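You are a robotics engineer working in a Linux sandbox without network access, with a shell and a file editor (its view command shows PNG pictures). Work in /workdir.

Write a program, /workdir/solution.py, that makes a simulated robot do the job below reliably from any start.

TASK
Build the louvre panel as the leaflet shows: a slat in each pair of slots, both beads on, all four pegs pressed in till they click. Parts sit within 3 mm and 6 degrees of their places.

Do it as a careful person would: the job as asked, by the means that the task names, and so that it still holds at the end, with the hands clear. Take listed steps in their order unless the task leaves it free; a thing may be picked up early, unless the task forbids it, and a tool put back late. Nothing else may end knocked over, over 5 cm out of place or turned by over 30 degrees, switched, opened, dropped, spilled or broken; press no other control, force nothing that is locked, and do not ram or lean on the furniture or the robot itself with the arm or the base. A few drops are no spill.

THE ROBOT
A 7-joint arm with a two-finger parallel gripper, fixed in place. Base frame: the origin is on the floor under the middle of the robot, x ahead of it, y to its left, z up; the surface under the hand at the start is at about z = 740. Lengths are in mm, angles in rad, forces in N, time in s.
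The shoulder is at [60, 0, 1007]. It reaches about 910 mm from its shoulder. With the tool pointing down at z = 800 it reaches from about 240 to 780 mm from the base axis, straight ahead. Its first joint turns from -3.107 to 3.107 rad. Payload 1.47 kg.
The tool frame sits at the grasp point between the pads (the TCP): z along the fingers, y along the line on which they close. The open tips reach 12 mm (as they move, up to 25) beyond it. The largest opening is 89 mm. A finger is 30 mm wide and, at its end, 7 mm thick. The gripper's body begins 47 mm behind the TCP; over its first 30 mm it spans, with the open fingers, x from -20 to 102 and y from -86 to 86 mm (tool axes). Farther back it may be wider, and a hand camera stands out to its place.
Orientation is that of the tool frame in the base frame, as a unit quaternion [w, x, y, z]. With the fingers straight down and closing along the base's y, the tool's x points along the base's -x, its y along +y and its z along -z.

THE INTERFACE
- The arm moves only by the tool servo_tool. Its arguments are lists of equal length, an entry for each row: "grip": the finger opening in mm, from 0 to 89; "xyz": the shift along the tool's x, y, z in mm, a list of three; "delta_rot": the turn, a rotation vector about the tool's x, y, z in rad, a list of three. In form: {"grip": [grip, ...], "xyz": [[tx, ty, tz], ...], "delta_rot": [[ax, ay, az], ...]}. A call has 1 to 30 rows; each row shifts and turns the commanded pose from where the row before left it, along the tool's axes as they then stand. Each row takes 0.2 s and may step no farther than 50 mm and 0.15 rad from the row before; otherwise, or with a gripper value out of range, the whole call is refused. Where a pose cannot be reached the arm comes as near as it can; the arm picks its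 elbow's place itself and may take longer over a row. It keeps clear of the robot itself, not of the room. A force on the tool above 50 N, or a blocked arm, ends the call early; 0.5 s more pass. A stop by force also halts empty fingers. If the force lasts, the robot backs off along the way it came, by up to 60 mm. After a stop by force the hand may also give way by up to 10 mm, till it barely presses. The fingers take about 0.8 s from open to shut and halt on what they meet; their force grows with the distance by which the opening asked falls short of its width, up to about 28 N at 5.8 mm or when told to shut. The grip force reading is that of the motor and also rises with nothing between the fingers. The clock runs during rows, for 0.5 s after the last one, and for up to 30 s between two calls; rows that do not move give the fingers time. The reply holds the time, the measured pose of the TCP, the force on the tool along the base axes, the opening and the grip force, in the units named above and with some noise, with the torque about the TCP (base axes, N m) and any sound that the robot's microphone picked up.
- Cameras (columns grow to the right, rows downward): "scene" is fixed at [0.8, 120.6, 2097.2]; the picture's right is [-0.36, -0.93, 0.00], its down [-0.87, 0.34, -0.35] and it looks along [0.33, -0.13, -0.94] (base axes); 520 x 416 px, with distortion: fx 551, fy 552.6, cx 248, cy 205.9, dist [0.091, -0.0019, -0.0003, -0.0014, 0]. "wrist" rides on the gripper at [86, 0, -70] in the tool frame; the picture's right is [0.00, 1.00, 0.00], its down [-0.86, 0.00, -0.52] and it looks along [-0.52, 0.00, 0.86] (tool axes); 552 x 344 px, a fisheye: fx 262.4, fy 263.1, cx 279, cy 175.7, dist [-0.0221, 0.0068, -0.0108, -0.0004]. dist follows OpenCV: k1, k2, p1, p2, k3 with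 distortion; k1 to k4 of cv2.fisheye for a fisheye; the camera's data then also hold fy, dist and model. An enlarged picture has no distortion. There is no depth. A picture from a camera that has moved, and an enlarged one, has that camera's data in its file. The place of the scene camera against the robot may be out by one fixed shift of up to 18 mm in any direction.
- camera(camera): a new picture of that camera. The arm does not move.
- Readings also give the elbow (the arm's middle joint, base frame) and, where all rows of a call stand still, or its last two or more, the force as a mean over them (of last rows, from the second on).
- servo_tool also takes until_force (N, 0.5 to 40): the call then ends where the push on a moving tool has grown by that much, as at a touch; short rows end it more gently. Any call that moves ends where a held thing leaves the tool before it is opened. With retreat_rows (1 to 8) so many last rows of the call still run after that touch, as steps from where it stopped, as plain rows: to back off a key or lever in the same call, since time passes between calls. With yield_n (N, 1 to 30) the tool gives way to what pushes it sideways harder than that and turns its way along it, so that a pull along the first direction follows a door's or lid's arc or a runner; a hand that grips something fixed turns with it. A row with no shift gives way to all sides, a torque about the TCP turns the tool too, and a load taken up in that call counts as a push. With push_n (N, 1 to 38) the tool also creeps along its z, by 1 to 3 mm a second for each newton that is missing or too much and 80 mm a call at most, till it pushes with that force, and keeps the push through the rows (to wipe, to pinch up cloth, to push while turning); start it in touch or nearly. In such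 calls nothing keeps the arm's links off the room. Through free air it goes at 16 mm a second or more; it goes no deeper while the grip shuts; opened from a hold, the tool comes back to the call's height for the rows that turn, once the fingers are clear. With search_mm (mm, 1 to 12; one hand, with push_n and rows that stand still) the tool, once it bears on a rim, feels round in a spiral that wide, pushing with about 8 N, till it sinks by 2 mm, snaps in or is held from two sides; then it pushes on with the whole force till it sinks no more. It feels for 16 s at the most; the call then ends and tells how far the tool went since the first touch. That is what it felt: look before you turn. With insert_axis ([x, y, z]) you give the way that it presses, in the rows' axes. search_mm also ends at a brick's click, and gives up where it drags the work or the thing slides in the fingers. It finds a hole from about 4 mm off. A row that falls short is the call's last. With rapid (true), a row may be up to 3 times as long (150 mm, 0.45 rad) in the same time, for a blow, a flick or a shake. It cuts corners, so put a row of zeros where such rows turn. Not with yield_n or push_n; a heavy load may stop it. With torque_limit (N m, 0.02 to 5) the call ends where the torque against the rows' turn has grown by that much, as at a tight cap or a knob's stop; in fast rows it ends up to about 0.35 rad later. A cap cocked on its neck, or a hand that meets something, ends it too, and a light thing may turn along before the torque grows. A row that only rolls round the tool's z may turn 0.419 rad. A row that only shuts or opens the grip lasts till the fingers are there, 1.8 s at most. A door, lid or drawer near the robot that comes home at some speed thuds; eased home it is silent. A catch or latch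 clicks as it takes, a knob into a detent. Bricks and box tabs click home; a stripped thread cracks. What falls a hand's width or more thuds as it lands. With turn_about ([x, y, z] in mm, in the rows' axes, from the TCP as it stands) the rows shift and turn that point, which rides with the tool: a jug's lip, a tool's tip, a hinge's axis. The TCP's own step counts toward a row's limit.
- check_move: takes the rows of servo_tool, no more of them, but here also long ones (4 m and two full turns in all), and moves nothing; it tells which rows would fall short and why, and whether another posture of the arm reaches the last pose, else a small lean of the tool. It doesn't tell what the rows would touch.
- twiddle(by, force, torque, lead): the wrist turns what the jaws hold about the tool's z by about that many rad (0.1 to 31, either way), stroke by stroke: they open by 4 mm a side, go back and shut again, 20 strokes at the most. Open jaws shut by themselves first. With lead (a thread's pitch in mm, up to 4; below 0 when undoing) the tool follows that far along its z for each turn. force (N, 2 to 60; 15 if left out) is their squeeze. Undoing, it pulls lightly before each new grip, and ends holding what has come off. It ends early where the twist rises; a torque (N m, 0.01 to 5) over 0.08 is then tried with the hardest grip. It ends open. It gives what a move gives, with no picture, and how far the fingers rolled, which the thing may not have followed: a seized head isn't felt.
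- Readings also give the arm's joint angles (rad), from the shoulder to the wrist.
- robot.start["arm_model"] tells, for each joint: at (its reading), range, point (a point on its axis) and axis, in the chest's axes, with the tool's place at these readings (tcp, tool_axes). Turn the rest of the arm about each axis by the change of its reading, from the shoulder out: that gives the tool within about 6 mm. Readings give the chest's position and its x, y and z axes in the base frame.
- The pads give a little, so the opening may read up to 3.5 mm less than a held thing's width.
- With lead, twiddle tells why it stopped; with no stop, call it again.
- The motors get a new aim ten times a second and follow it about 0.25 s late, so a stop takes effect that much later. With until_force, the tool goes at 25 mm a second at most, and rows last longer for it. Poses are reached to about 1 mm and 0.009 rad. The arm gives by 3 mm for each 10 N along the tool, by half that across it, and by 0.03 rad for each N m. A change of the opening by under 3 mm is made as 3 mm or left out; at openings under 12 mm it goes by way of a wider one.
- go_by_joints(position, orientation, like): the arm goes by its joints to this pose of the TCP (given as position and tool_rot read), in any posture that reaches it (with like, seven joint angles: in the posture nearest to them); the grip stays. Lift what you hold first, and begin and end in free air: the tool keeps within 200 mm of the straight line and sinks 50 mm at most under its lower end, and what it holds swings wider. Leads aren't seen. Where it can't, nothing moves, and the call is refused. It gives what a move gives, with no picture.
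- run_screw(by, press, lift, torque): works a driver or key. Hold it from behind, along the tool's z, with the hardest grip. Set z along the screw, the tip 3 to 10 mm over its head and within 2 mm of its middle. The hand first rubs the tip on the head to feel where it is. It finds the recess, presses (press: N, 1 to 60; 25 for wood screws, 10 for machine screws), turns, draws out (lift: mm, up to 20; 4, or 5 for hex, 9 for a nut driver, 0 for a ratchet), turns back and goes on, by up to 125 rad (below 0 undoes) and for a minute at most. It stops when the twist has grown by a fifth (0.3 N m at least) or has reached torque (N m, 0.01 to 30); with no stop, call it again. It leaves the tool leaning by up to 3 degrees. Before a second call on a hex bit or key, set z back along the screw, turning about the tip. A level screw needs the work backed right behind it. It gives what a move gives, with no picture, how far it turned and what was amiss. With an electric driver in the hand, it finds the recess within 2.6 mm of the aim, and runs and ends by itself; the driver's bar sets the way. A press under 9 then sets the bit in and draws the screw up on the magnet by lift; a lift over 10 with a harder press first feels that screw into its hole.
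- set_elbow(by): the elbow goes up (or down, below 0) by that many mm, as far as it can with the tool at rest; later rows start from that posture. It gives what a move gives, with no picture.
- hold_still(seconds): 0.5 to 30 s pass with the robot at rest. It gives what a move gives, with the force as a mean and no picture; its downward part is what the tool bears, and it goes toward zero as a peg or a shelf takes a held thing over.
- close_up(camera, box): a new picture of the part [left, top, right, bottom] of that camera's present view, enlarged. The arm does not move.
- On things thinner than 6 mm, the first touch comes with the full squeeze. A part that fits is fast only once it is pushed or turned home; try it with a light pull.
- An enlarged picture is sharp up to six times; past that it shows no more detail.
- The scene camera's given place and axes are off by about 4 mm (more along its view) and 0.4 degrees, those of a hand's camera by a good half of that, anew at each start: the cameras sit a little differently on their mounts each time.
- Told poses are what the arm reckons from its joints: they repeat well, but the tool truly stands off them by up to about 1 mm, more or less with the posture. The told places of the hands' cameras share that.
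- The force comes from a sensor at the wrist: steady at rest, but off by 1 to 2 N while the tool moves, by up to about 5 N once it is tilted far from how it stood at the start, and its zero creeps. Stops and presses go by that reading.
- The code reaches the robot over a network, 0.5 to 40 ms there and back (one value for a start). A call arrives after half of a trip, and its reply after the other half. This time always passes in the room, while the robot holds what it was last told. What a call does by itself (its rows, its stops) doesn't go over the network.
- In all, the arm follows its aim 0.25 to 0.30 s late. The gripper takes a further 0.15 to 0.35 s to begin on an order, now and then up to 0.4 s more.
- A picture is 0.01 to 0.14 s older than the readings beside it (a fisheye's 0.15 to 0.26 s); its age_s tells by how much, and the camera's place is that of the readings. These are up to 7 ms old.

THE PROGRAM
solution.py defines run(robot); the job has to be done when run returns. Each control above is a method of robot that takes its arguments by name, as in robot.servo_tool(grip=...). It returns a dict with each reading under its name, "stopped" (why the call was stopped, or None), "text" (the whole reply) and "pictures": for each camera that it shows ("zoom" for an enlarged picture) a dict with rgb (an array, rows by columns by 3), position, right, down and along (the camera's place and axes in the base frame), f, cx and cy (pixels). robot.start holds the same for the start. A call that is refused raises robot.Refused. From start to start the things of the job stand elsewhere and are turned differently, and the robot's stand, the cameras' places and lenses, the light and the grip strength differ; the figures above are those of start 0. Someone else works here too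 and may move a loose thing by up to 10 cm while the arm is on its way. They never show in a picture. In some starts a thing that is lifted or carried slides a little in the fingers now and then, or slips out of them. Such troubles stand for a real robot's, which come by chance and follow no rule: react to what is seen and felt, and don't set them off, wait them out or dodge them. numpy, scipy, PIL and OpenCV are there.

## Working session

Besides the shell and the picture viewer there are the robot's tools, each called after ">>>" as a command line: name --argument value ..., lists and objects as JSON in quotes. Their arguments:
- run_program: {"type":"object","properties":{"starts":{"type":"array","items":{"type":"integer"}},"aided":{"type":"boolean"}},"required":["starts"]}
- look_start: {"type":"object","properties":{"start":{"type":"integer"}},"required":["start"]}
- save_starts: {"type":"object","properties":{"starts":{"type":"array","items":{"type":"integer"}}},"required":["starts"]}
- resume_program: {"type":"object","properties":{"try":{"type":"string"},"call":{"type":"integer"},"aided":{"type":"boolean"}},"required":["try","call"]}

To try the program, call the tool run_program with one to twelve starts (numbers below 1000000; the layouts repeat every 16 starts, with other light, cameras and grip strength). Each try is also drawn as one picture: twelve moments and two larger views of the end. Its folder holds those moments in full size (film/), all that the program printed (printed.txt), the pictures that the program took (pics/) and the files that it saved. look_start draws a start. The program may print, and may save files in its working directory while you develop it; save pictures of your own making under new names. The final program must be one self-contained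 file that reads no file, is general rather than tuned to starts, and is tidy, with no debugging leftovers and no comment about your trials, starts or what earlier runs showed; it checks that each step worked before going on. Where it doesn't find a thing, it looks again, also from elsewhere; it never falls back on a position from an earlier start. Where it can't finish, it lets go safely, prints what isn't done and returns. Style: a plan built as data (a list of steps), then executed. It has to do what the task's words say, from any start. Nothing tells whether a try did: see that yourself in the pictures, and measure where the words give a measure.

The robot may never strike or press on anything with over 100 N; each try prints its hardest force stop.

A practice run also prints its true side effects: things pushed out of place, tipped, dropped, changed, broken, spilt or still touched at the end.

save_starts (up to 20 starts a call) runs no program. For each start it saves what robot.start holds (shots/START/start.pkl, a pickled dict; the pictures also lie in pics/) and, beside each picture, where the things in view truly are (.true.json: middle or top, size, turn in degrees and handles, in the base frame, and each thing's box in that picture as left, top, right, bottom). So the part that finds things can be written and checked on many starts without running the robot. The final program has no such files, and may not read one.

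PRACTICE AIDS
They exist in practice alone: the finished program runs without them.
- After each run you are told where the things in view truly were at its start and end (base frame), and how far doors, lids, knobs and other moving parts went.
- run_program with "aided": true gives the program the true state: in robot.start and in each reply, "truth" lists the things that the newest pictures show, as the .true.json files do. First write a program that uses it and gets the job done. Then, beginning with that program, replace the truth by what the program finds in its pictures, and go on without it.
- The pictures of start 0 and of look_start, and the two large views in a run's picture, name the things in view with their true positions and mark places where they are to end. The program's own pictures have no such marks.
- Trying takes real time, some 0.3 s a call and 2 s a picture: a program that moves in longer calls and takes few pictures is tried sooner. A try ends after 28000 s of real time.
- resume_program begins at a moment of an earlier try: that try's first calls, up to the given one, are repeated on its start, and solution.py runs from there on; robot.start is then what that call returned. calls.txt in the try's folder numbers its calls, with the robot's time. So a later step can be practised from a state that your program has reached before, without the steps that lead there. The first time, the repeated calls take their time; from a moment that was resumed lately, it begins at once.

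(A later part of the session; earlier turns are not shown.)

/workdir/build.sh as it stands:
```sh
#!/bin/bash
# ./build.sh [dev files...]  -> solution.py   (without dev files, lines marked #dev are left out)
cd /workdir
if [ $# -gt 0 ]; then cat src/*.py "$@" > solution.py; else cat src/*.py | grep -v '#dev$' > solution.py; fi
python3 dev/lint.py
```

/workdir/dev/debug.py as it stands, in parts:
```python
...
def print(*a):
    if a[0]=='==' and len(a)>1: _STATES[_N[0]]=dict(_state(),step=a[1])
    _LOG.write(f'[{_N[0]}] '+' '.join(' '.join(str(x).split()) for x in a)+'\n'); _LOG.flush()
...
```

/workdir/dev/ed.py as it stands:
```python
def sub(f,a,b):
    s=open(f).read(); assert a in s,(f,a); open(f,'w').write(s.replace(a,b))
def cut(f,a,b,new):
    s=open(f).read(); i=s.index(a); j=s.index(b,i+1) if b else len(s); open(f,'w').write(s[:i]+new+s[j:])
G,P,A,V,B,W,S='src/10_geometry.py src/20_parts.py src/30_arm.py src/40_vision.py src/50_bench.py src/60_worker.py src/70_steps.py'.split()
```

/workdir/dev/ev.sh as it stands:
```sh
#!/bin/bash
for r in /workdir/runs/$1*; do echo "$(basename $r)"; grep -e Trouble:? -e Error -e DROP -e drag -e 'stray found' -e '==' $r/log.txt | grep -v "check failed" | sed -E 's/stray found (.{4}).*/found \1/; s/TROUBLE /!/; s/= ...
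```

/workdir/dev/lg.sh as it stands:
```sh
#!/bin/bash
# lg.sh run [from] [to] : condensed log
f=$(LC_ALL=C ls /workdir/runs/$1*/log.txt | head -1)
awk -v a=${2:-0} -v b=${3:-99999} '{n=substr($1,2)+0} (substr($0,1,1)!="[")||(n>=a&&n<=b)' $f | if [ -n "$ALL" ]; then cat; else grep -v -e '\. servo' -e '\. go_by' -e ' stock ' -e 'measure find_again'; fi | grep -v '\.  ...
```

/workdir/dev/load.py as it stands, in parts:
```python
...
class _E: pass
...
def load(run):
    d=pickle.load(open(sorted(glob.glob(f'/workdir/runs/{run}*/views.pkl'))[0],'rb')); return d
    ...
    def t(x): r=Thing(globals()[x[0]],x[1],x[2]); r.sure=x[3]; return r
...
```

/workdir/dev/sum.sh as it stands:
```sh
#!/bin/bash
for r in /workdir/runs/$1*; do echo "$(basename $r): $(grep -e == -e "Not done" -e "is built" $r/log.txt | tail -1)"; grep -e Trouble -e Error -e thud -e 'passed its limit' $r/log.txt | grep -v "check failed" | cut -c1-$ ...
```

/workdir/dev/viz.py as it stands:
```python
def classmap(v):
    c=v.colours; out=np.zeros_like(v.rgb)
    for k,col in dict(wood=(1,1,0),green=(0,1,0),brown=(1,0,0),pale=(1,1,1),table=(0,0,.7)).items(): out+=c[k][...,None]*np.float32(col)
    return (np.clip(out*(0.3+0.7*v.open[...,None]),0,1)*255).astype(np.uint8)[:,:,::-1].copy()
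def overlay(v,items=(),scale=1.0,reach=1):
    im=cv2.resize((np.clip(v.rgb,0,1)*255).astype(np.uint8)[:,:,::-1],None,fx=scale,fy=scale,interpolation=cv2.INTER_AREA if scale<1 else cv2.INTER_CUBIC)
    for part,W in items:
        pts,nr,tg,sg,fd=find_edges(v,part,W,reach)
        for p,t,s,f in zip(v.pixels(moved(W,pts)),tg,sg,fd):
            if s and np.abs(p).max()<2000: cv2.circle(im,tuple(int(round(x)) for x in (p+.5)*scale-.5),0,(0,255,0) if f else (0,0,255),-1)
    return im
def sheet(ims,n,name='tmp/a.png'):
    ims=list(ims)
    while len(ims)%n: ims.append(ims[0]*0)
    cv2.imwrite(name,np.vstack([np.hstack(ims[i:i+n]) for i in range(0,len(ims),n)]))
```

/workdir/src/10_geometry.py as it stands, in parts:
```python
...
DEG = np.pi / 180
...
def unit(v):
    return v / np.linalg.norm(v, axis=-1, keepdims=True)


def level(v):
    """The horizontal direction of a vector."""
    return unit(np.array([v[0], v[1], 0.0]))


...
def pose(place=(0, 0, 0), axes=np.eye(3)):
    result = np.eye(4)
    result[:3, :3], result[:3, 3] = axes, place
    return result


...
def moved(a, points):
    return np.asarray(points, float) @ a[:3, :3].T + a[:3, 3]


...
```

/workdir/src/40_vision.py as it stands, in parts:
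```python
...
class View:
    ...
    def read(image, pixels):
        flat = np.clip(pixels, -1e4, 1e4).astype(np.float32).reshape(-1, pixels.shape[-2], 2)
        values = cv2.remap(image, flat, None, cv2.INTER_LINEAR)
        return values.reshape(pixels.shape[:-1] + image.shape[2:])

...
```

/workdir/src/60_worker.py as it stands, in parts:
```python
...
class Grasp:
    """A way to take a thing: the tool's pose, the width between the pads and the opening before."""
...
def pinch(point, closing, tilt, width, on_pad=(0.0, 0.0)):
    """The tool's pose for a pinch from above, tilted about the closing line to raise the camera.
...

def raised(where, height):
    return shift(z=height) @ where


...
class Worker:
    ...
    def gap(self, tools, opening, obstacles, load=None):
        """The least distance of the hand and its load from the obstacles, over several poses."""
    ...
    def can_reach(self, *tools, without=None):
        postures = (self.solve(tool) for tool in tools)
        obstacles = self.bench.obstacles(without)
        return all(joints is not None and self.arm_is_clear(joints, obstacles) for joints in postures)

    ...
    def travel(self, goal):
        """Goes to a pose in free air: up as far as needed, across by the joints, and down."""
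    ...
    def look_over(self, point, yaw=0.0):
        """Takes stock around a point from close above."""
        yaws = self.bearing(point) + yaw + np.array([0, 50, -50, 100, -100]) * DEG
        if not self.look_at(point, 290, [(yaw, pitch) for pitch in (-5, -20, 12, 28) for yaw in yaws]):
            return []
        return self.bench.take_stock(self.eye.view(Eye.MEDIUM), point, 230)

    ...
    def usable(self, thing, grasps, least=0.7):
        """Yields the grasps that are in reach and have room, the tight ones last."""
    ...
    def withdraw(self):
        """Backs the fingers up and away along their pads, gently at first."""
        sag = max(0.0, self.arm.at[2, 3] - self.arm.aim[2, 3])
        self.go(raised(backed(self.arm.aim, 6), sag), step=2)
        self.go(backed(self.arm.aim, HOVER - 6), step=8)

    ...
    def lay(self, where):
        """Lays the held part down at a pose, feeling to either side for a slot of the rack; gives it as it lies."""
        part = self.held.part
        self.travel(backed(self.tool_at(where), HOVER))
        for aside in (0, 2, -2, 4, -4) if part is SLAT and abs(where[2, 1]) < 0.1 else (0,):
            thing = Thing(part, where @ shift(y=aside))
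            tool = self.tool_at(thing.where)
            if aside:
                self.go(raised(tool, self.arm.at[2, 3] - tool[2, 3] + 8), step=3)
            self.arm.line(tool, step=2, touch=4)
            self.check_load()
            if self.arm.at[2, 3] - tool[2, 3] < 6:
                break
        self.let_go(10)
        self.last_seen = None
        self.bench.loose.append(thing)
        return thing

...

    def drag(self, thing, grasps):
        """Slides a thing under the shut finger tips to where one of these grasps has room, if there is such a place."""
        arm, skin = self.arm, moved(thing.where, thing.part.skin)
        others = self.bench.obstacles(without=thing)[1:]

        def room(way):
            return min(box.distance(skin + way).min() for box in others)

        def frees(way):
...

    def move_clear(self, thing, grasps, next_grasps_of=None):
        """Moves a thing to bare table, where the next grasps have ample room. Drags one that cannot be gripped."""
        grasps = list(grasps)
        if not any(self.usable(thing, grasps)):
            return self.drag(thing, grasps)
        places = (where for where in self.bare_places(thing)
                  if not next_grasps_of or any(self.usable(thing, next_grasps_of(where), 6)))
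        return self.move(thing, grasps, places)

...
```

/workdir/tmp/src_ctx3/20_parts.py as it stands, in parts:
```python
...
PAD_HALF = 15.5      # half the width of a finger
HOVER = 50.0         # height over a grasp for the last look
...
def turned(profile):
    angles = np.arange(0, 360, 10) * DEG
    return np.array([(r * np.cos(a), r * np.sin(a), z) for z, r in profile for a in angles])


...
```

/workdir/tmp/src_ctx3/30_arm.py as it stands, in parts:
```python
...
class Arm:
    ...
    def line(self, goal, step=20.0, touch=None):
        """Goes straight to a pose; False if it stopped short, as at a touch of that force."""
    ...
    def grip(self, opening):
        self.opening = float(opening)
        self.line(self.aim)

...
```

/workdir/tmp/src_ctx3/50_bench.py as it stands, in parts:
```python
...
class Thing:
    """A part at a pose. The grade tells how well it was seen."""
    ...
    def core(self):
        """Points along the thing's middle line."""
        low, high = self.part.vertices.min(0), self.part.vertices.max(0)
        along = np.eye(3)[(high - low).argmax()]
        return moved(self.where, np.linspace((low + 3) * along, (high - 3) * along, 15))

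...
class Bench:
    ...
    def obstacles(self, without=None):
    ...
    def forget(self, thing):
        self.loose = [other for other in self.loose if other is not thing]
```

```bash
cd /workdir && ALL=1 N=60 W=130 dev/lg.sh 029_start40 263 299 | grep -v stock; python3 - <<'EOF'
exec(open('/workdir/dev/load.py').read())
d=load('029_start40')
print([r['picture']['call'] for r in d['views'] if 260<r['picture']['call']<305])
for r in d['views']:
    if 270<r['picture']['call']<305: print(r['picture']['call'],[(t['centre'],t['tilt']) for t in r['picture']['truth'] if t['name'].endswith('slat') and t['centre'][1]>120])
EOF
```

```text
[263] . servo t 429.6 [644.1, 188.0, 813.6] F [0.7, 0.3, 0.0] w 44.4   
[264] . servo t 432.6 [643.8, 187.8, 768.1] F [0.5, 0.2, 0.0] w 44.4 touch  
[266] measure find_again slat grade 0.94 [0.46 0.08 0. ] [0. 0. 0.02] true-fit [-0.2 0.2 -1. ] tilt 90
[267] . servo t 435.3 [643.8, 187.7, 768.2] F [0.6, 0.3, 0.1] w 34.6   
[268] . servo t 437.6 [643.4, 188.0, 817.8] F [0.7, 0.2, -0.3] w 34.6   
[269] . servo t 439.4 [643.7, 187.9, 863.1] F [0.8, 0.1, -0.5] w 34.6   
[270] . go_by t 442.5 [546.9, 190.8, 972.9] F [0.3, 0.0, -0.7] w 34.6   
[271] . servo t 444.3 [546.0, 190.6, 882.5] F [0.3, -0.1, -0.5] w 34.6   
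[272] . servo t 450.4 [546.4, 190.2, 833.0] F [0.2, -0.1, 0.2] w 34.6 touch stopped in row 26: TOUCHED 
[273] . servo t 451.5 [546.4, 190.5, 832.9] F [0.2, 0.1, 0.0] w 44.8   
[274] . servo t 452.7 [546.4, 190.3, 838.9] F [0.1, 0.0, -0.2] w 44.8   
[275] . servo t 454.4 [545.7, 190.8, 882.8] F [0.3, -0.1, -0.3] w 44.8   
[276] . servo t 455.9 [545.8, 190.8, 882.7] F [0.3, -0.1, -0.3] w 66.8   
[277] . servo t 457.2 [546.4, 190.7, 928.8] F [0.3, 0.1, -0.2] w 66.8   
[278] . go_by t 460.7 [524.4, 215.7, 928.7] F [0.8, 0.2, -0.3] w 66.8   
[279] . servo t 461.8 [525.1, 216.0, 883.8] F [0.3, 0.0, -0.2] w 66.8   
[280] . servo t 464.1 [524.8, 215.7, 878.8] F [0.4, 0.0, -0.1] w 46.9   
[281] . servo t 467.1 [524.7, 215.7, 832.7] F [0.5, -0.3, -0.1] w 46.9 touch  
[282] . servo t 468.4 [525.0, 215.8, 832.3] F [0.5, 0.2, 0.0] w 7.3   
[283] . servo t 470.8 [524.8, 215.6, 882.8] F [0.5, 0.1, -0.4] w 6.6   
[284] . servo t 471.8 [525.1, 215.4, 902.3] F [0.5, 0.4, -0.2] w 6.6   
[285] . go_by t 475.3 [515.0, 216.3, 880.5] F [0.1, 0.3, -0.3] w 6.6   
[286] . servo t 476.4 [515.2, 216.2, 836.3] F [-0.1, 0.4, -0.5] w 6.6   
[287] . servo t 481.8 [515.2, 215.9, 792.3] F [0.3, 0.4, 0.2] w 6.6 touch stopped in row 24: TOUCHED 
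[288] . servo t 483.0 [515.3, 214.5, 800.9] F [-0.2, 3.1, 1.9] w 7.3   
[289] . servo t 484.1 [515.6, 214.6, 800.9] F [-0.3, 1.5, -0.2] w 7.3 touch stopped in row 3: TOUCHED 
[290] . servo t 485.3 [515.8, 217.4, 809.0] F [0.1, 0.5, -0.2] w 7.3   
[291] . servo t 487.1 [516.0, 216.9, 801.4] F [0.1, 0.5, -0.4] w 6.6 touch stopped in row 6: TOUCHED 
[292] . servo t 488.4 [515.7, 211.9, 809.2] F [-0.1, 0.6, -0.2] w 6.6   
[293] . servo t 490.1 [515.2, 211.9, 803.2] F [0.1, 0.6, -0.1] w 6.6 touch stopped in row 6: TOUCHED 
[294] . servo t 491.5 [515.2, 219.9, 811.1] F [0.0, 0.6, -0.5] w 6.6   
[295] . servo t 493.4 [515.8, 219.4, 802.7] F [0.0, 0.5, 0.2] w 6.6 touch stopped in row 7: TOUCHED 
[296] . servo t 494.5 [515.8, 219.4, 802.7] F [0.2, 0.5, 0.0] w 16.8   
[297] . servo t 495.8 [515.5, 219.6, 808.9] F [0.3, 0.6, -0.1] w 16.8   
[298] . servo t 497.6 [514.9, 219.5, 853.1] F [0.3, 0.4, -0.4] w 16.8   
[299] . servo t 499.1 [514.9, 219.5, 853.2] F [0.3, 0.4, -0.2] w 88.9   
[262, 266, 302]
302 [([505.0, 408.0, 763.0], 0), ([504.0, 376.0, 763.0], 0), ([492.0, 181.0, 750.0], 66)]
```

```bash
cd /workdir && for x in "32 253 262" "38 253 262" "35 459 468" "39 422 436"; do set -- $x; echo "-- $1"; ALL=1 N=14 W=170 dev/lg.sh 029_start$1 $2 $3 | grep -v -e stock -e go_by; done; grep -h "stray found" runs/029_start3[28]/log.txt | cut -c1-150
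```

```text
-- 32
[255] . servo t 382.4 [434.5, -277.9, 933.6] F [-0.3, 0.0, 0.3] w 56.1   
[258] measure find_again bead grade 1.00 [ 0.22 -0.22 0. ] [0. 0. 0.01] true-fit [ 1. -0.4 0. ] tilt 0
[259] . servo t 387.2 [474.8, -291.4, 816.2] F [-0.4, -0.1, 0.3] w 36.0   
[260] . servo t 390.2 [474.5, -291.8, 778.2] F [-0.8, 0.2, 1.4] w 36.0 touch stopped in row 12: TOUCHED 
[260] Trouble: the fingers met something over the bead
[261] . servo t 391.4 [474.8, -291.6, 784.5] F [-0.3, 0.0, 0.3] w 36.0   
[262] . servo t 393.2 [474.5, -291.4, 828.8] F [-0.4, 0.1, 0.1] w 36.0   
-- 38
[255] . servo t 382.1 [578.5, -436.0, 933.7] F [0.2, 0.2, 0.1] w 55.7   
[258] measure find_again bead grade 0.99 [0.1 0.23 0. ] [0. 0. 0.14] true-fit [0.4 0.7 0.4] tilt 0
[259] . servo t 387.5 [584.5, -472.0, 815.1] F [0.0, 0.3, 0.4] w 35.5   
[260] . servo t 390.6 [584.8, -472.1, 778.0] F [-0.4, 0.5, 1.0] w 35.8 touch stopped in row 12: TOUCHED 
[260] Trouble: the fingers met something over the bead
[261] . servo t 391.7 [584.8, -471.9, 784.2] F [0.0, 0.4, 0.2] w 35.5   
[262] . servo t 393.5 [584.7, -472.2, 828.4] F [0.0, 0.7, -0.1] w 35.5   
-- 35
[461] . servo t 736.0 [388.1, -329.2, 933.5] F [-0.3, -0.4, 0.5] w 56.2   
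[464] measure find_again bead grade 1.00 [-0.25 0.49 0. ] [0. 0. 0.12] true-fit [-0.6 0.4 0.5] tilt 0
[465] . servo t 742.9 [378.8, -339.0, 815.4] F [-0.4, -0.5, 0.5] w 35.9   
[466] . servo t 745.8 [378.9, -339.0, 778.6] F [0.0, -0.6, 1.0] w 35.9 touch stopped in row 12: TOUCHED 
[466] Trouble: the fingers met something over the bead
[467] . servo t 746.9 [379.1, -339.2, 784.2] F [-0.4, -0.2, 0.5] w 35.9   
[468] . servo t 748.6 [378.7, -339.2, 828.5] F [-0.3, 0.1, 0.7] w 35.9   
-- 39
[423] . servo t 617.8 [531.5, -519.8, 933.7] F [-0.4, 0.0, 0.8] w 43.5   
[425] . servo t 622.3 [523.6, -553.8, 818.0] F [0.0, 0.0, -0.1] w 43.5   
[427] measure find_again peg grade 0.85 [ 0.22 -0.85 0. ] [ 0. -0. 0.] true-fit [ 0.3 0.5 -0.9] tilt 81
[428] . servo t 625.8 [525.2, -554.7, 813.3] F [0.3, -0.2, 0.3] w 23.5   
[429] . servo t 628.7 [536.5, -556.0, 770.9] F [-0.1, -0.2, 0.7] w 23.5 touch  
[431] measure find_again peg grade 0.81 [0.23 0.09 0. ] [ 0. -0. -0.03] true-fit [ 0. 0.4 -0.9] tilt 81
[432] . servo t 631.3 [537.3, -558.0, 777.0] F [-0.1, -0.6, 0.8] w 0.0  stopped in row 1: the force on the tool passed its limit at 50 N (the readings are from after the 
[433] . servo t 632.6 [537.4, -558.0, 776.8] F [-0.1, -0.3, 0.3] w 24.0   
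[433] Trouble: the fingers missed the peg
[434] . servo t 633.9 [535.7, -557.5, 783.3] F [0.4, 0.0, 0.0] w 24.0   
[435] . servo t 635.8 [524.8, -556.7, 825.6] F [0.1, -0.2, 0.2] w 24.0   
[436] . servo t 637.4 [524.8, -556.8, 825.9] F [0.1, -0.1, 0.0] w 88.5   
[281] stray found 0.7460333737405471 [[ -1. -0.09 0.01 530.28] [ 0.09 -1. 0.03 -275.62] [ 0. 0.03 1. 747.24] [ 0. 0. 0. 1. ]]
[290] stray found 0.8654629897517747 [[ 1. 0.09 -0.02 529.83] [ -0.09 0.98 -0.15 -275.02] [ 0. 0.15 0.99 749.29] [ 0. 0. 0. 1. ]]
[281] stray found 0.8498506893666828 [[ -0.36 0.93 -0.11 559.23] [ -0.93 -0.36 0.04 -496.44] [ 0. 0.11 0.99 747.58] [ 0. 0. 0. 1. ]]
[290] stray found 0.8648452518910351 [[ -0.36 0.93 -0.02 558.81] [ -0.93 -0.36 0.01 -496.22] [ -0. 0.02 1. 746.66] [ 0. 0. 0. 1. ]]
```

```bash
cd /workdir && cat > tmp/e.py <<'EOF'
exec(open('dev/ed.py').read())
cut(W,'    def drag(self','    def move_clear(','''    def plan_slide(self, thing, grasps):
        """A pose of the shut fingers and a shift, by which a thing gets to where one of these grasps has room."""
        skin, others = moved(thing.where, thing.part.skin), self.bench.obstacles(without=thing)[1:]

        def room(way):
            return min(box.distance(skin + way).min() for box in others)

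        for way, tools in slides(thing, self.bench.table_z):
            if (min(room(way * share) for share in (0.25, 0.5, 1)) > min(room(0), 0) - 2
                    and any(self.usable(thing, [Grasp(pose(way) @ g.tool, g.width, g.opening) for g in grasps], 4))):
                for touch in self.usable(thing, [Grasp(tool, 0, 0) for tool in tools]):
                    path = [pose(way * share) @ touch.tool for share in np.linspace(0, 1, 9)]
                    if self.gap(path, 0, others) > 0.3 and self.can_reach(path[-1]):
                        return touch.tool, way
        return None

    def slide(self, thing, grasps):
        """Slides a thing that these grasps have no room at, if that can be planned."""
        arm, plan = self.arm, self.plan_slide(thing, grasps)
        if not plan:
            return False
        tool, way = plan
        print('drag', way, tool[:3, 3] - thing.place)  #dev
        arm.grip(0)
        self.travel(raised(tool, HOVER))
        self.bench.forget(thing)
        self.last_seen = Thing(thing.part, pose(way) @ thing.where)
        if not arm.line(tool, step=2, touch=3):
            arm.line(raised(arm.aim, -2))
        arm.line(pose(way) @ arm.aim, step=2, touch=12)
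        print('dragged', arm.force)  #dev
        arm.line(pose(-2 * unit(way)) @ arm.aim)
        self.withdraw()
        self.look_over(self.last_seen.place)
        return True

''')
sub(W,'''Drags one that cannot be gripped.''','''Slides one that cannot be gripped.''')
sub(W,"return self.drag(thing, grasps)","return self.slide(thing, grasps)")
sub(W,'''def raised(where''','''def slides(thing, table_z):
    """Shifts of a thing, each with poses of the shut fingers: behind its end to push it, then on it to drag it."""
    ends = thing.core()[[0, -1]]
    for distance, (back, front) in itertools.product((40, 60, 80), (ends, ends[::-1])):
        along = level(front - back)
        across, point = np.cross(Z, along), back - along * (PAD_HALF + 9)
        point[2] = max(point[2] - 3, table_z + 1.5)
        yield along * distance, [pinch(point + aside * across, side * across, 0, 0)
                                 for aside in (0, 5, -5) for side in (1, -1)]
    on_top = [pinch(thing.where[:3, 3], closing, tilt, 0, (-PAD_HALF * np.sign(tilt), 0))
              for tilt in (0, 25 * DEG) for closing in np.roll(turned([(0, 1)]), -9, 0)]
    for way in turned([(0, 20), (0, 35), (0, 55), (0, 80)]):
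        yield way, on_top


def raised(where''')
sub(W,"if self.arm.at[2, 3] - tool[2, 3] < 6:","if self.arm.at[2, 3] - tool[2, 3] < 9.5:")
sub(W,"tool[2, 3] + 8), step=3)","tool[2, 3] + 10), step=3)")
EOF
python3 tmp/e.py; cat dev/mkresume.py; grep -n "" runs/029_start40/calls.txt | sed -n 359,363p | cut -c1-100
```

```text
# mkresume.py run call [last step name] -> dev/resume.py
import sys,pickle,glob,base64,zlib
d=pickle.load(open(sorted(glob.glob(f'/workdir/runs/{sys.argv[1]}*/views.pkl'))[0],'rb'))
st=d['states'][int(sys.argv[2])]; last=sys.argv[3] if len(sys.argv)>3 else None
open('/workdir/dev/resume.py','w').write(f'''
import base64,zlib
_ST=pickle.loads(zlib.decompress(base64.b64decode({base64.b64encode(zlib.compress(pickle.dumps(st)))!r})))
_N[0]={sys.argv[2]}
_names=[s.name for s in PLAN]; PLAN=PLAN[_names.index(_ST['step']):{"_names.index(%r)+1"%last if last else ""}]
def _wi2(s,robot):
    _wi(s,robot); b=s.bench
    def t(x): r=Thing(globals()[x[0]],x[1],x[2]); r.sure=x[3]; return r
    s.eye.mount,s.eye.correction,s.eye.balance,s.eye.count=_ST['eye']; s.arm.aim=_ST['aim'] if _ST['aim'] is not None else s.arm.at; s.arm.opening=_ST['opening']
    b.table_z,b.frame,b.leaflet=_ST['table_z'],_ST['frame'],_ST['leaflet']
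    b.loose=[t(x) for x in _ST['loose']]; b.fixed=[t(x) for x in _ST['fixed']]; b.built={{k:t(x) for k,x in _ST['built'].items()}}
    b.is_table=np.unpackbits(_ST['is_table'])[:len(b.grid)].astype(bool)
Worker.__init__=_wi2
''')
print(st['step'])
359:359 587.4 s go_by_joints
360:360 588.4 s hold_still
361:361 588.4 s close_up
362:362 589.9 s go_by_joints
363:363 590.9 s hold_still
```

```bash
cd /workdir && python3 dev/mkresume.py 029_start40 361 "fit slat 7" && ./build.sh dev/debug.py dev/resume.py
```

```text
fit slat 7
```

>>> resume_program --try "029_start40" --call 361 --aided true

```text
start 40: the program ran to its end; ended at 841 s after 143 calls; force stops 0; side effects: none; picture: runs/035_start40/film.png
truly, at the start (base frame, mm): louvre slat middle [505.0, 408.0, 763.0], turned -91.0 degrees; louvre slat middle [504.0, 376.0, 763.0], turned -91.0 degrees; louvre slat middle [503.0, 344.0, 763.0], turned -91.0 degrees; louvre slat middle [502.0, 312.0, 763.0], turned -91.0 degrees; louvre slat middle [502.0, 280.0, 763.0], turned -91.0 degrees; louvre slat middle [501.0, 248.0, 763.0], turned -91.0 degrees; louvre slat middle [500.0, 216.0, 763.0], turned -91.0 degrees; louvre bead middle [503.0, -248.0, 747.0], turned -178.0 degrees; louvre bead middle [663.0, -332.0, 747.0], turned 176.0 degrees; bead peg middle [326.0, -308.0, 746.0], turned -167.0 degrees; bead peg middle [379.0, -308.0, 746.0], turned 67.0 degrees; bead peg middle [478.0, -321.0, 746.0], turned -133.0 degrees; bead peg middle [617.0, -145.0, 746.0], turned -29.0 degrees; louvre frame middle [495.0, -23.0, 759.0], turned -91.0 degrees; leaflet middle [820.0, -35.0, 873.0], turned -107.0 degrees
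truly, at the end (base frame, mm): louvre slat middle [494.0, -93.0, 759.0], turned -91.0 degrees; louvre slat middle [494.0, -57.0, 759.0], turned -91.0 degrees; louvre slat middle [492.0, -129.0, 759.0], turned -91.0 degrees; louvre slat middle [495.0, -21.0, 759.0], turned -91.0 degrees; louvre slat middle [496.0, 15.0, 759.0], turned -91.0 degrees; louvre slat middle [497.0, 51.0, 759.0], turned -91.0 degrees; louvre slat middle [497.0, 87.0, 759.0], turned -91.0 degrees; louvre bead middle [503.0, -248.0, 747.0], turned -178.0 degrees; louvre bead middle [663.0, -332.0, 747.0], turned 176.0 degrees; bead peg middle [326.0, -308.0, 746.0], turned -167.0 degrees; bead peg middle [379.0, -308.0, 746.0], turned 67.0 degrees; bead peg middle [478.0, -321.0, 746.0], turned -133.0 degrees; bead peg middle [617.0, -145.0, 746.0], turned -29.0 degrees; louvre frame middle [495.0, -22.0, 759.0], turned -91.0 degrees; leaflet middle [820.0, -35.0, 873.0], turned -107.0 degrees
```

```bash
cd /workdir && sed -i 's/-e Trouble:? /-e Trouble /' dev/ev.sh; cat dev/ev.sh; dev/ev.sh 030
```

```text
#!/bin/bash
for r in /workdir/runs/$1*; do echo "$(basename $r)"; grep -e Trouble -e Error -e DROP -e drag -e 'stray found' -e '==' $r/log.txt | grep -v "check failed" | sed -E 's/stray found (.{4}).*/found \1/; s/TROUBLE /!/; s/== fit //' | cut -c1-70 | head -${N:-45} | tr '\n' ';'; echo; done
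030*
grep: /workdir/runs/030*/log.txt: No such file or directory
```

```bash
cd /workdir && sed -i 's/TROUBLE /Trouble:? /' dev/ev.sh; dev/ev.sh 035;  ALL=1 N=400 W=130 dev/lg.sh 035 | grep -e TOUCHED -e drag -e Trouble -e "measure find"
```

```text
035_start40
[362] slat 7;[368] drag [-59.94 2.76 0. ] [91.13 0.81 22.6 ];[372] dragged [2.9 0.2 0.8];[395] !the slat left the fingers;[401] slat 7;[410] found 0.90;[419] found 0.87;[428] found 0.89;
[368] drag [-59.94 2.76 0. ] [91.13 0.81 22.6 ]
[372] dragged [2.9 0.2 0.8]
[386] measure find_again slat grade 0.62 [2.98 0.35 0. ] [-0. -0. -0.21] true-fit [-3.3 0.5 4. ] tilt 74
[390] measure find_again slat grade 0.54 [ 1.76 -0.1 0. ] [-0. 0. -0.44] true-fit [-5.1 0.6 4. ] tilt 74
[395] Trouble: the slat left the fingers
[401] Trouble check failed
[436] measure find_again slat grade 0.93 [-0.39 0.85 0. ] [-0. 0. -0.05] true-fit [ 0.1 -0.1 -1. ] tilt 90
[440] measure find_again slat grade 0.92 [ 0.11 -0.1 0. ] [ 0. -0. -0.01] true-fit [-0. -0. -1.] tilt 90
[472] measure find_again slat grade 0.89 [-2.37 0.12 0. ] [0. 0. 0.08] 
[476] measure find_again slat grade 0.70 [-0.52 -0.17 0. ] [0. 0. 0.01] 
[498] . servo t 832.4 [491.7, -135.9, 798.6] F [0.9, 1.1, 0.6] w 0.0 touch stopped in row 21: TOUCHED 
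```

```bash
cd /workdir && ./build.sh dev/debug.py
```

```text
(no output)
```

>>> run_program --starts '[37,41,1076,1036,1056,1043,1055,1038,1047,1063]' --aided true

```text
start 37: the program ran to its end; ended at 869 s after 605 calls; force stops 0; side effects: none; picture: runs/036_start37/film.png
truly, at the start (base frame, mm): louvre slat middle [472.0, 324.0, 763.0], turned -91.0 degrees; louvre slat middle [471.0, 292.0, 763.0], turned -91.0 degrees; louvre slat middle [470.0, 260.0, 763.0], turned -91.0 degrees; louvre slat middle [469.0, 228.0, 763.0], turned -91.0 degrees; louvre slat middle [469.0, 196.0, 763.0], turned -91.0 degrees; louvre slat middle [468.0, 164.0, 763.0], turned -91.0 degrees; louvre slat middle [467.0, 132.0, 763.0], turned -91.0 degrees; louvre bead middle [395.0, -341.0, 747.0], turned -17.0 degrees; louvre bead middle [439.0, -577.0, 747.0], turned -170.0 degrees; bead peg middle [628.0, -434.0, 746.0], turned -154.0 degrees; bead peg middle [291.0, -95.0, 746.0], turned -180.0 degrees; bead peg middle [666.0, -358.0, 746.0], turned -52.0 degrees; bead peg middle [629.0, -166.0, 746.0], turned 87.0 degrees; louvre frame middle [461.0, -107.0, 759.0], turned -91.0 degrees; leaflet middle [807.0, -54.0, 873.0], turned -89.0 degrees
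truly, at the end (base frame, mm): louvre slat middle [458.0, -215.0, 759.0], turned -91.0 degrees; louvre slat middle [459.0, -179.0, 759.0], turned -91.0 degrees; louvre slat middle [461.0, -143.0, 759.0], turned -91.0 degrees; louvre slat middle [461.0, -107.0, 759.0], turned -91.0 degrees; louvre slat middle [462.0, -71.0, 759.0], turned -91.0 degrees; louvre slat middle [463.0, -35.0, 759.0], turned -91.0 degrees; louvre slat middle [464.0, 1.0, 759.0], turned -91.0 degrees; louvre bead middle [387.0, -106.0, 782.0], turned 89.0 degrees; louvre bead middle [535.0, -110.0, 782.0], turned -91.0 degrees; bead peg middle [536.0, -209.0, 782.0], turned 16.0 degrees; bead peg middle [385.0, -6.0, 782.0], turned 14.0 degrees; bead peg middle [380.0, -206.0, 782.0], turned -56.0 degrees; bead peg middle [541.0, -9.0, 782.0], turned 15.0 degrees; louvre frame middle [461.0, -107.0, 759.0], turned -91.0 degrees; leaflet middle [807.0, -54.0, 873.0], turned -89.0 degrees

start 41: the program ran to its end; ended at 1066 s after 721 calls; force stops 0; side effects: none; picture: runs/036_start41/film.png
truly, at the start (base frame, mm): louvre slat middle [495.0, 399.0, 763.0], turned -92.0 degrees; louvre slat middle [494.0, 367.0, 763.0], turned -92.0 degrees; louvre slat middle [493.0, 335.0, 763.0], turned -92.0 degrees; louvre slat middle [492.0, 303.0, 763.0], turned -92.0 degrees; louvre slat middle [491.0, 271.0, 763.0], turned -92.0 degrees; louvre slat middle [490.0, 239.0, 763.0], turned -92.0 degrees; louvre slat middle [489.0, 207.0, 763.0], turned -92.0 degrees; louvre bead middle [413.0, -282.0, 747.0], turned 175.0 degrees; louvre bead middle [614.0, -126.0, 747.0], turned -94.0 degrees; bead peg middle [337.0, -360.0, 746.0], turned -127.0 degrees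; bead peg middle [521.0, -391.0, 746.0], turned -167.0 degrees; bead peg middle [623.0, -453.0, 746.0], turned -129.0 degrees; bead peg middle [305.0, -219.0, 746.0], turned 171.0 degrees; louvre frame middle [482.0, -32.0, 759.0], turned -92.0 degrees
truly, at the end (base frame, mm): louvre slat middle [478.0, -140.0, 759.0], turned -92.0 degrees; louvre slat middle [480.0, -68.0, 759.0], turned -92.0 degrees; louvre slat middle [479.0, -104.0, 759.0], turned -92.0 degrees; louvre slat middle [481.0, -32.0, 759.0], turned -92.0 degrees; louvre slat middle [482.0, 4.0, 759.0], turned -92.0 degrees; louvre slat middle [483.0, 40.0, 759.0], turned -92.0 degrees; louvre slat middle [484.0, 76.0, 759.0], turned -92.0 degrees; louvre bead middle [408.0, -31.0, 782.0], turned 88.0 degrees; louvre bead middle [555.0, -34.0, 782.0], turned -92.0 degrees; bead peg middle [562.0, 65.0, 782.0], turned -15.0 degrees; bead peg middle [400.0, -130.0, 782.0], turned 86.0 degrees; bead peg middle [556.0, -135.0, 782.0], turned 17.0 degrees; bead peg middle [406.0, 70.0, 783.0], turned 6.0 degrees; louvre frame middle [481.0, -32.0, 759.0], turned -92.0 degrees; leaflet middle [804.0, -31.0, 873.0], turned -81.0 degrees

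start 1076: the program ran to its end; ended at 860 s after 585 calls; force stops 0; side effects: none; picture: runs/036_start1076/film.png
truly, at the start (base frame, mm): louvre slat middle [631.0, 464.0, 763.0], turned -91.0 degrees; louvre slat middle [630.0, 432.0, 763.0], turned -91.0 degrees; louvre slat middle [630.0, 400.0, 763.0], turned -91.0 degrees; louvre slat middle [629.0, 368.0, 763.0], turned -91.0 degrees; louvre slat middle [628.0, 336.0, 763.0], turned -91.0 degrees; louvre slat middle [627.0, 304.0, 763.0], turned -91.0 degrees; louvre slat middle [627.0, 272.0, 763.0], turned -91.0 degrees; louvre bead middle [560.0, -199.0, 747.0], turned -12.0 degrees; louvre bead middle [455.0, -421.0, 747.0], turned 88.0 degrees; bead peg middle [721.0, -434.0, 746.0], turned -27.0 degrees; bead peg middle [736.0, -173.0, 746.0], turned -135.0 degrees; bead peg middle [701.0, -291.0, 746.0], turned -110.0 degrees; bead peg middle [451.0, -54.0, 746.0], turned -145.0 degrees; louvre frame middle [621.0, 33.0, 759.0], turned -91.0 degrees
truly, at the end (base frame, mm): louvre slat middle [618.0, -75.0, 759.0], turned -92.0 degrees; louvre slat middle [619.0, -39.0, 759.0], turned -92.0 degrees; louvre slat middle [620.0, -3.0, 759.0], turned -92.0 degrees; louvre slat middle [621.0, 33.0, 759.0], turned -92.0 degrees; louvre slat middle [622.0, 69.0, 759.0], turned -92.0 degrees; louvre slat middle [623.0, 105.0, 759.0], turned -92.0 degrees; louvre slat middle [624.0, 141.0, 759.0], turned -92.0 degrees; louvre bead middle [695.0, 31.0, 782.0], turned -92.0 degrees; louvre bead middle [547.0, 36.0, 782.0], turned 88.0 degrees; bead peg middle [696.0, -69.0, 782.0], turned -144.0 degrees; bead peg middle [702.0, 131.0, 782.0], turned 174.0 degrees;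 bead peg middle [540.0, -65.0, 782.0], turned 65.0 degrees; bead peg middle [546.0, 135.0, 782.0], turned -166.0 degrees; louvre frame middle [621.0, 33.0, 759.0], turned -92.0 degrees; leaflet middle [955.0, -84.0, 873.0], turned -90.0 degrees

start 1036: the program ran to its end; ended at 966 s after 664 calls; force stops 1, the hardest at 50 N; side effects: none; picture: runs/036_start1036/film.png
truly, at the start (base frame, mm): louvre slat middle [477.0, 489.0, 763.0], turned -93.0 degrees; louvre slat middle [475.0, 458.0, 763.0], turned -93.0 degrees; louvre slat middle [474.0, 426.0, 763.0], turned -93.0 degrees; louvre slat middle [472.0, 394.0, 763.0], turned -93.0 degrees; louvre slat middle [470.0, 362.0, 763.0], turned -93.0 degrees; louvre slat middle [468.0, 330.0, 763.0], turned -93.0 degrees; louvre slat middle [466.0, 298.0, 763.0], turned -93.0 degrees; louvre bead middle [382.0, -174.0, 747.0], turned -176.0 degrees; louvre bead middle [713.0, -293.0, 747.0], turned 122.0 degrees; bead peg middle [528.0, -449.0, 746.0], turned -88.0 degrees; bead peg middle [361.0, -235.0, 746.0], turned 60.0 degrees; bead peg middle [289.0, -251.0, 746.0], turned 179.0 degrees; bead peg middle [575.0, -42.0, 746.0], turned -170.0 degrees; louvre frame middle [453.0, 59.0, 759.0], turned -93.0 degrees
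truly, at the end (base frame, mm): louvre slat middle [447.0, -49.0, 759.0], turned -93.0 degrees; louvre slat middle [450.0, -13.0, 759.0], turned -93.0 degrees; louvre slat middle [451.0, 22.0, 759.0], turned -93.0 degrees; louvre slat middle [454.0, 58.0, 759.0], turned -93.0 degrees; louvre slat middle [456.0, 94.0, 759.0], turned -93.0 degrees; louvre slat middle [458.0, 130.0, 759.0], turned -93.0 degrees; louvre slat middle [460.0, 166.0, 759.0], turned -93.0 degrees; louvre bead middle [380.0, 62.0, 782.0], turned 87.0 degrees; louvre bead middle [527.0, 54.0, 782.0], turned -93.0 degrees; bead peg middle [525.0, -46.0, 782.0], turned 15.0 degrees; bead peg middle [537.0, 153.0, 782.0], turned 15.0 degrees; bead peg middle [369.0, -37.0, 782.0], turned 13.0 degrees; bead peg middle [381.0, 163.0, 782.0], turned 35.0 degrees; louvre frame middle [453.0, 58.0, 759.0], turned -93.0 degrees; leaflet middle [775.0, 128.0, 873.0], turned -77.0 degrees

start 1056: the program ran to its end; ended at 869 s after 591 calls; force stops 0; side effects: none; picture: runs/036_start1056/film.png
truly, at the start (base frame, mm): louvre slat middle [516.0, 378.0, 763.0], turned -95.0 degrees; louvre slat middle [513.0, 346.0, 763.0], turned -95.0 degrees; louvre slat middle [510.0, 314.0, 763.0], turned -95.0 degrees; louvre slat middle [508.0, 282.0, 763.0], turned -95.0 degrees; louvre slat middle [505.0, 251.0, 763.0], turned -95.0 degrees; louvre slat middle [503.0, 219.0, 763.0], turned -95.0 degrees; louvre slat middle [500.0, 187.0, 763.0], turned -95.0 degrees; louvre bead middle [451.0, -290.0, 747.0], turned 175.0 degrees; louvre bead middle [530.0, -359.0, 747.0], turned 169.0 degrees; bead peg middle [347.0, -382.0, 746.0], turned -169.0 degrees; bead peg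 middle [324.0, -448.0, 746.0], turned 101.0 degrees; bead peg middle [332.0, -172.0, 746.0], turned 150.0 degrees; bead peg middle [633.0, -222.0, 746.0], turned 92.0 degrees; louvre frame middle [480.0, -51.0, 759.0], turned -95.0 degrees; leaflet middle [811.0, 56.0, 873.0], turned -91.0 degrees
truly, at the end (base frame, mm): louvre slat middle [470.0, -158.0, 759.0], turned -95.0 degrees; louvre slat middle [474.0, -122.0, 759.0], turned -95.0 degrees; louvre slat middle [477.0, -86.0, 759.0], turned -95.0 degrees; louvre slat middle [480.0, -51.0, 759.0], turned -95.0 degrees; louvre slat middle [484.0, -15.0, 759.0], turned -95.0 degrees; louvre slat middle [487.0, 21.0, 759.0], turned -95.0 degrees; louvre slat middle [491.0, 57.0, 759.0], turned -95.0 degrees; louvre bead middle [407.0, -44.0, 782.0], turned 85.0 degrees; louvre bead middle [554.0, -57.0, 782.0], turned -95.0 degrees; bead peg middle [394.0, -143.0, 782.0], turned -5.0 degrees; bead peg middle [549.0, -158.0, 782.0], turned 15.0 degrees; bead peg middle [412.0, 56.0, 782.0], turned 15.0 degrees; bead peg middle [567.0, 42.0, 782.0], turned 15.0 degrees; louvre frame middle [480.0, -51.0, 759.0], turned -95.0 degrees; leaflet middle [811.0, 56.0, 873.0], turned -91.0 degrees

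start 1043: the program ran to its end; ended at 832 s after 546 calls; force stops 0; side effects: none; picture: runs/036_start1043/film.png
truly, at the start (base frame, mm): louvre slat middle [512.0, 406.0, 763.0], turned -95.0 degrees; louvre slat middle [510.0, 374.0, 763.0], turned -95.0 degrees; louvre slat middle [507.0, 342.0, 763.0], turned -95.0 degrees; louvre slat middle [504.0, 310.0, 763.0], turned -95.0 degrees; louvre slat middle [501.0, 278.0, 763.0], turned -95.0 degrees; louvre slat middle [499.0, 246.0, 763.0], turned -95.0 degrees; louvre slat middle [496.0, 215.0, 763.0], turned -95.0 degrees; louvre bead middle [557.0, -532.0, 747.0], turned 8.0 degrees; louvre bead middle [403.0, -340.0, 747.0], turned -4.0 degrees; bead peg middle [271.0, -276.0, 746.0], turned -179.0 degrees; bead peg middle [334.0, -221.0, 746.0], turned -93.0 degrees; bead peg middle [404.0, -285.0, 746.0], turned -59.0 degrees; bead peg middle [296.0, -456.0, 746.0], turned -158.0 degrees; louvre frame middle [476.0, -24.0, 759.0], turned -95.0 degrees
truly, at the end (base frame, mm): louvre slat middle [469.0, -96.0, 759.0], turned -95.0 degrees; louvre slat middle [466.0, -132.0, 759.0], turned -95.0 degrees; louvre slat middle [472.0, -60.0, 759.0], turned -95.0 degrees; louvre slat middle [475.0, -24.0, 759.0], turned -95.0 degrees; louvre slat middle [478.0, 12.0, 759.0], turned -95.0 degrees; louvre slat middle [481.0, 47.0, 759.0], turned -95.0 degrees; louvre slat middle [484.0, 83.0, 759.0], turned -95.0 degrees; louvre bead middle [641.0, -111.0, 747.0], turned 80.0 degrees; louvre bead middle [538.0, -30.0, 782.0], turned -94.0 degrees; bead peg middle [271.0, -276.0, 746.0], turned -179.0 degrees; bead peg middle [334.0, -221.0, 746.0], turned -93.0 degrees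; bead peg middle [404.0, -285.0, 746.0], turned -59.0 degrees; bead peg middle [296.0, -456.0, 746.0], turned -158.0 degrees; louvre frame middle [475.0, -25.0, 759.0], turned -95.0 degrees; leaflet middle [828.0, 55.0, 873.0], turned -76.0 degrees

start 1055: the program ran to its end; ended at 1330 s after 905 calls; force stops 0; side effects: none; picture: runs/036_start1055/film.png
truly, at the start (base frame, mm): louvre slat middle [490.0, 268.0, 763.0], turned -97.0 degrees; louvre slat middle [486.0, 236.0, 763.0], turned -97.0 degrees; louvre slat middle [482.0, 205.0, 763.0], turned -97.0 degrees; louvre slat middle [478.0, 173.0, 763.0], turned -97.0 degrees; louvre slat middle [474.0, 141.0, 763.0], turned -97.0 degrees; louvre slat middle [470.0, 109.0, 763.0], turned -97.0 degrees; louvre slat middle [466.0, 78.0, 763.0], turned -97.0 degrees; louvre bead middle [352.0, -392.0, 747.0], turned 175.0 degrees; louvre bead middle [374.0, -448.0, 747.0], turned -9.0 degrees; bead peg middle [275.0, -150.0, 746.0], turned -113.0 degrees; bead peg middle [448.0, -360.0, 746.0], turned -139.0 degrees; bead peg middle [218.0, -492.0, 746.0], turned 113.0 degrees; bead peg middle [541.0, -384.0, 746.0], turned -58.0 degrees; louvre frame middle [438.0, -160.0, 759.0], turned -97.0 degrees; leaflet middle [776.0, -237.0, 873.0], turned -100.0 degrees
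truly, at the end (base frame, mm): louvre slat middle [424.0, -268.0, 759.0], turned -97.0 degrees; louvre slat middle [429.0, -232.0, 759.0], turned -97.0 degrees; louvre slat middle [433.0, -196.0, 759.0], turned -97.0 degrees; louvre slat middle [438.0, -160.0, 759.0], turned -97.0 degrees; louvre slat middle [442.0, -125.0, 759.0], turned -97.0 degrees; louvre slat middle [446.0, -89.0, 759.0], turned -97.0 degrees; louvre slat middle [450.0, -53.0, 759.0], turned -97.0 degrees; louvre bead middle [511.0, -169.0, 782.0], turned -97.0 degrees; louvre bead middle [364.0, -152.0, 782.0], turned 83.0 degrees; bead peg middle [372.0, -52.0, 782.0], turned -14.0 degrees; bead peg middle [348.0, -250.0, 782.0], turned -25.0 degrees; bead peg middle [527.0, -71.0, 782.0], turned -11.0 degrees; louvre frame middle [437.0, -161.0, 759.0], turned -97.0 degrees; leaflet middle [776.0, -237.0, 873.0], turned -100.0 degrees

start 1038: the program ran to its end; ended at 984 s after 667 calls; force stops 0; side effects: none; picture: runs/036_start1038/film.png
truly, at the start (base frame, mm): louvre slat middle [609.0, 386.0, 763.0], turned -97.0 degrees; louvre slat middle [605.0, 355.0, 763.0], turned -97.0 degrees; louvre slat middle [601.0, 323.0, 763.0], turned -97.0 degrees; louvre slat middle [597.0, 291.0, 763.0], turned -97.0 degrees; louvre slat middle [594.0, 259.0, 763.0], turned -97.0 degrees; louvre slat middle [590.0, 227.0, 763.0], turned -97.0 degrees; louvre slat middle [586.0, 196.0, 763.0], turned -97.0 degrees; louvre bead middle [488.0, -266.0, 747.0], turned 163.0 degrees; louvre bead middle [511.0, -338.0, 747.0], turned -7.0 degrees; bead peg middle [789.0, -347.0, 746.0], turned -28.0 degrees; bead peg middle [403.0, -520.0, 746.0], turned -40.0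 degrees; bead peg middle [525.0, -516.0, 746.0], turned -66.0 degrees; bead peg middle [438.0, -375.0, 746.0], turned -165.0 degrees; louvre frame middle [557.0, -42.0, 759.0], turned -97.0 degrees; leaflet middle [817.0, 10.0, 873.0], turned -106.0 degrees
truly, at the end (base frame, mm): louvre slat middle [543.0, -148.0, 759.0], turned -97.0 degrees; louvre slat middle [547.0, -113.0, 759.0], turned -97.0 degrees; louvre slat middle [552.0, -77.0, 759.0], turned -97.0 degrees; louvre slat middle [557.0, -41.0, 759.0], turned -97.0 degrees; louvre slat middle [561.0, -5.0, 759.0], turned -97.0 degrees; louvre slat middle [566.0, 30.0, 759.0], turned -97.0 degrees; louvre slat middle [570.0, 66.0, 759.0], turned -97.0 degrees; louvre bead middle [484.0, -33.0, 782.0], turned 83.0 degrees; louvre bead middle [630.0, -51.0, 782.0], turned -97.0 degrees; bead peg middle [647.0, 48.0, 782.0], turned -105.0 degrees; bead peg middle [621.0, -151.0, 782.0], turned -156.0 degrees; bead peg middle [467.0, -131.0, 782.0], turned -29.0 degrees; bead peg middle [492.0, 68.0, 782.0], turned 15.0 degrees; louvre frame middle [557.0, -41.0, 759.0], turned -97.0 degrees; leaflet middle [817.0, 10.0, 873.0], turned -106.0 degrees

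start 1047: the program ran to its end; ended at 901 s after 580 calls; force stops 0; side effects: none; picture: runs/036_start1047/film.png
truly, at the start (base frame, mm): louvre slat middle [511.0, 304.0, 763.0], turned -95.0 degrees; louvre slat middle [508.0, 273.0, 763.0], turned -95.0 degrees; louvre slat middle [505.0, 241.0, 763.0], turned -95.0 degrees; louvre slat middle [502.0, 209.0, 763.0], turned -95.0 degrees; louvre slat middle [499.0, 177.0, 763.0], turned -95.0 degrees; louvre slat middle [496.0, 145.0, 763.0], turned -95.0 degrees; louvre slat middle [493.0, 113.0, 763.0], turned -95.0 degrees; louvre bead middle [301.0, -351.0, 747.0], turned 90.0 degrees; louvre bead middle [566.0, -457.0, 747.0], turned 175.0 degrees; bead peg middle [399.0, -400.0, 746.0], turned 41.0 degrees; bead peg middle [546.0, -533.0, 746.0], turned 142.0 degrees; bead peg middle [630.0, -341.0, 746.0], turned -40.0 degrees; bead peg middle [594.0, -554.0, 746.0], turned 102.0 degrees
truly, at the end (base frame, mm): louvre slat middle [462.0, -233.0, 759.0], turned -96.0 degrees; louvre slat middle [465.0, -197.0, 759.0], turned -96.0 degrees; louvre slat middle [469.0, -161.0, 759.0], turned -96.0 degrees; louvre slat middle [472.0, -125.0, 759.0], turned -96.0 degrees; louvre slat middle [476.0, -90.0, 759.0], turned -96.0 degrees; louvre slat middle [479.0, -54.0, 759.0], turned -96.0 degrees; louvre slat middle [483.0, -18.0, 759.0], turned -96.0 degrees; louvre bead middle [301.0, -351.0, 747.0], turned 90.0 degrees; louvre bead middle [546.0, -133.0, 782.0], turned -96.0 degrees; bead peg middle [399.0, -400.0, 746.0], turned 41.0 degrees; bead peg middle [546.0, -533.0, 746.0], turned 142.0 degrees; bead peg middle [630.0, -341.0, 746.0], turned -40.0 degrees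; bead peg middle [594.0, -554.0, 746.0], turned 101.0 degrees; louvre frame middle [473.0, -126.0, 759.0], turned -96.0 degrees; leaflet middle [834.0, -160.0, 873.0], turned -81.0 degrees

start 1063: the program ran to its end; ended at 833 s after 571 calls; force stops 0; side effects: none; picture: runs/036_start1063/film.png
truly, at the start (base frame, mm): louvre slat middle [510.0, 305.0, 763.0], turned -95.0 degrees; louvre slat middle [508.0, 273.0, 763.0], turned -95.0 degrees; louvre slat middle [505.0, 241.0, 763.0], turned -95.0 degrees; louvre slat middle [502.0, 209.0, 763.0], turned -95.0 degrees; louvre slat middle [499.0, 177.0, 763.0], turned -95.0 degrees; louvre slat middle [496.0, 145.0, 763.0], turned -95.0 degrees; louvre slat middle [493.0, 113.0, 763.0], turned -95.0 degrees; louvre bead middle [301.0, -351.0, 747.0], turned 90.0 degrees; louvre bead middle [566.0, -457.0, 747.0], turned 175.0 degrees; bead peg middle [399.0, -400.0, 746.0], turned 41.0 degrees; bead peg middle [546.0, -533.0, 746.0], turned 142.0 degrees; bead peg middle [630.0, -341.0, 746.0], turned -40.0 degrees; bead peg middle [594.0, -554.0, 746.0], turned 102.0 degrees; louvre frame middle [472.0, -125.0, 759.0], turned -95.0 degrees; leaflet middle [834.0, -160.0, 873.0], turned -81.0 degrees
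truly, at the end (base frame, mm): louvre slat middle [462.0, -232.0, 759.0], turned -96.0 degrees; louvre slat middle [465.0, -196.0, 759.0], turned -96.0 degrees; louvre slat middle [468.0, -160.0, 759.0], turned -96.0 degrees; louvre slat middle [472.0, -124.0, 759.0], turned -96.0 degrees; louvre slat middle [476.0, -88.0, 759.0], turned -96.0 degrees; louvre slat middle [479.0, -52.0, 759.0], turned -96.0 degrees; louvre slat middle [482.0, -17.0, 759.0], turned -96.0 degrees; louvre bead middle [398.0, -117.0, 782.0], turned 84.0 degrees; louvre bead middle [545.0, -132.0, 782.0], turned -96.0 degrees; bead peg middle [559.0, -33.0, 782.0], turned 16.0 degrees; bead peg middle [384.0, -216.0, 782.0], turned -26.0 degrees; bead peg middle [404.0, -17.0, 782.0], turned 20.0 degrees; bead peg middle [540.0, -231.0, 782.0], turned 15.0 degrees; louvre frame middle [472.0, -124.0, 759.0], turned -96.0 degrees; leaflet middle [834.0, -160.0, 873.0], turned -81.0 degrees
```

```bash
cd /workdir; N=9 dev/sum.sh 036
```

```text
036_start1036: [663] The panel is built.
    [65] Trouble: the slat is no longer where it was
    [263] Trouble: a move fell short
    [342] Trouble: the slat does not enter its slots
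    [358] . servo t 522.6 [448.9, -18.2, 798.6] F [0.2, 0.2, 0.1] w 0.0 touch stopped in row 21: the force on the tool passed its limi
036_start1038: [667] The panel is built.
    [596] Trouble: the peg's hole is not to be seen
036_start1043: [546] Not done: fit bead 2, fit peg 1, fit peg 2, fit peg 3, fit peg 4
    [348] Trouble: the bead is no longer where it was
    [407] Trouble: the bead does not drop into its rebate
    [454] Trouble: the bead does not drop into its rebate
    [501] Trouble: the bead does not drop into its rebate
    [533] Trouble: the bead left the fingers
036_start1047: [580] Not done: fit bead 1, fit bead 2, fit peg 1, fit peg 2, fit peg 3, fit peg 4
036_start1055: [905] Not done: fit peg 4
    [34] Trouble: the slat is no longer where it was
    [323] Trouble: the bead left the fingers
    [564] . servo t 857.4 [364.8, -263.7, 826.4] F [-1.3, 0.1, 0.7] w 40.5   {'heard': 'thud'}
    [674] Trouble: no peg is to be had
    [719] Trouble: no peg is to be had
    [764] Trouble: no peg is to be had
    [809] Trouble: no peg is to be had
    [854] Trouble: no peg is to be had
    [899] Trouble: no peg is to be had
036_start1056: [591] The panel is built.
    [443] Trouble: the peg is no longer where it was
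    [472] Trouble: the peg is no longer where it was
036_start1063: [571] The panel is built.
036_start1076: [583] The panel is built.
036_start37: [605] The panel is built.
036_start41: [721] The panel is built.
    [502] Trouble: the peg does not enter its hole
    [563] Trouble: the peg does not enter its hole
```

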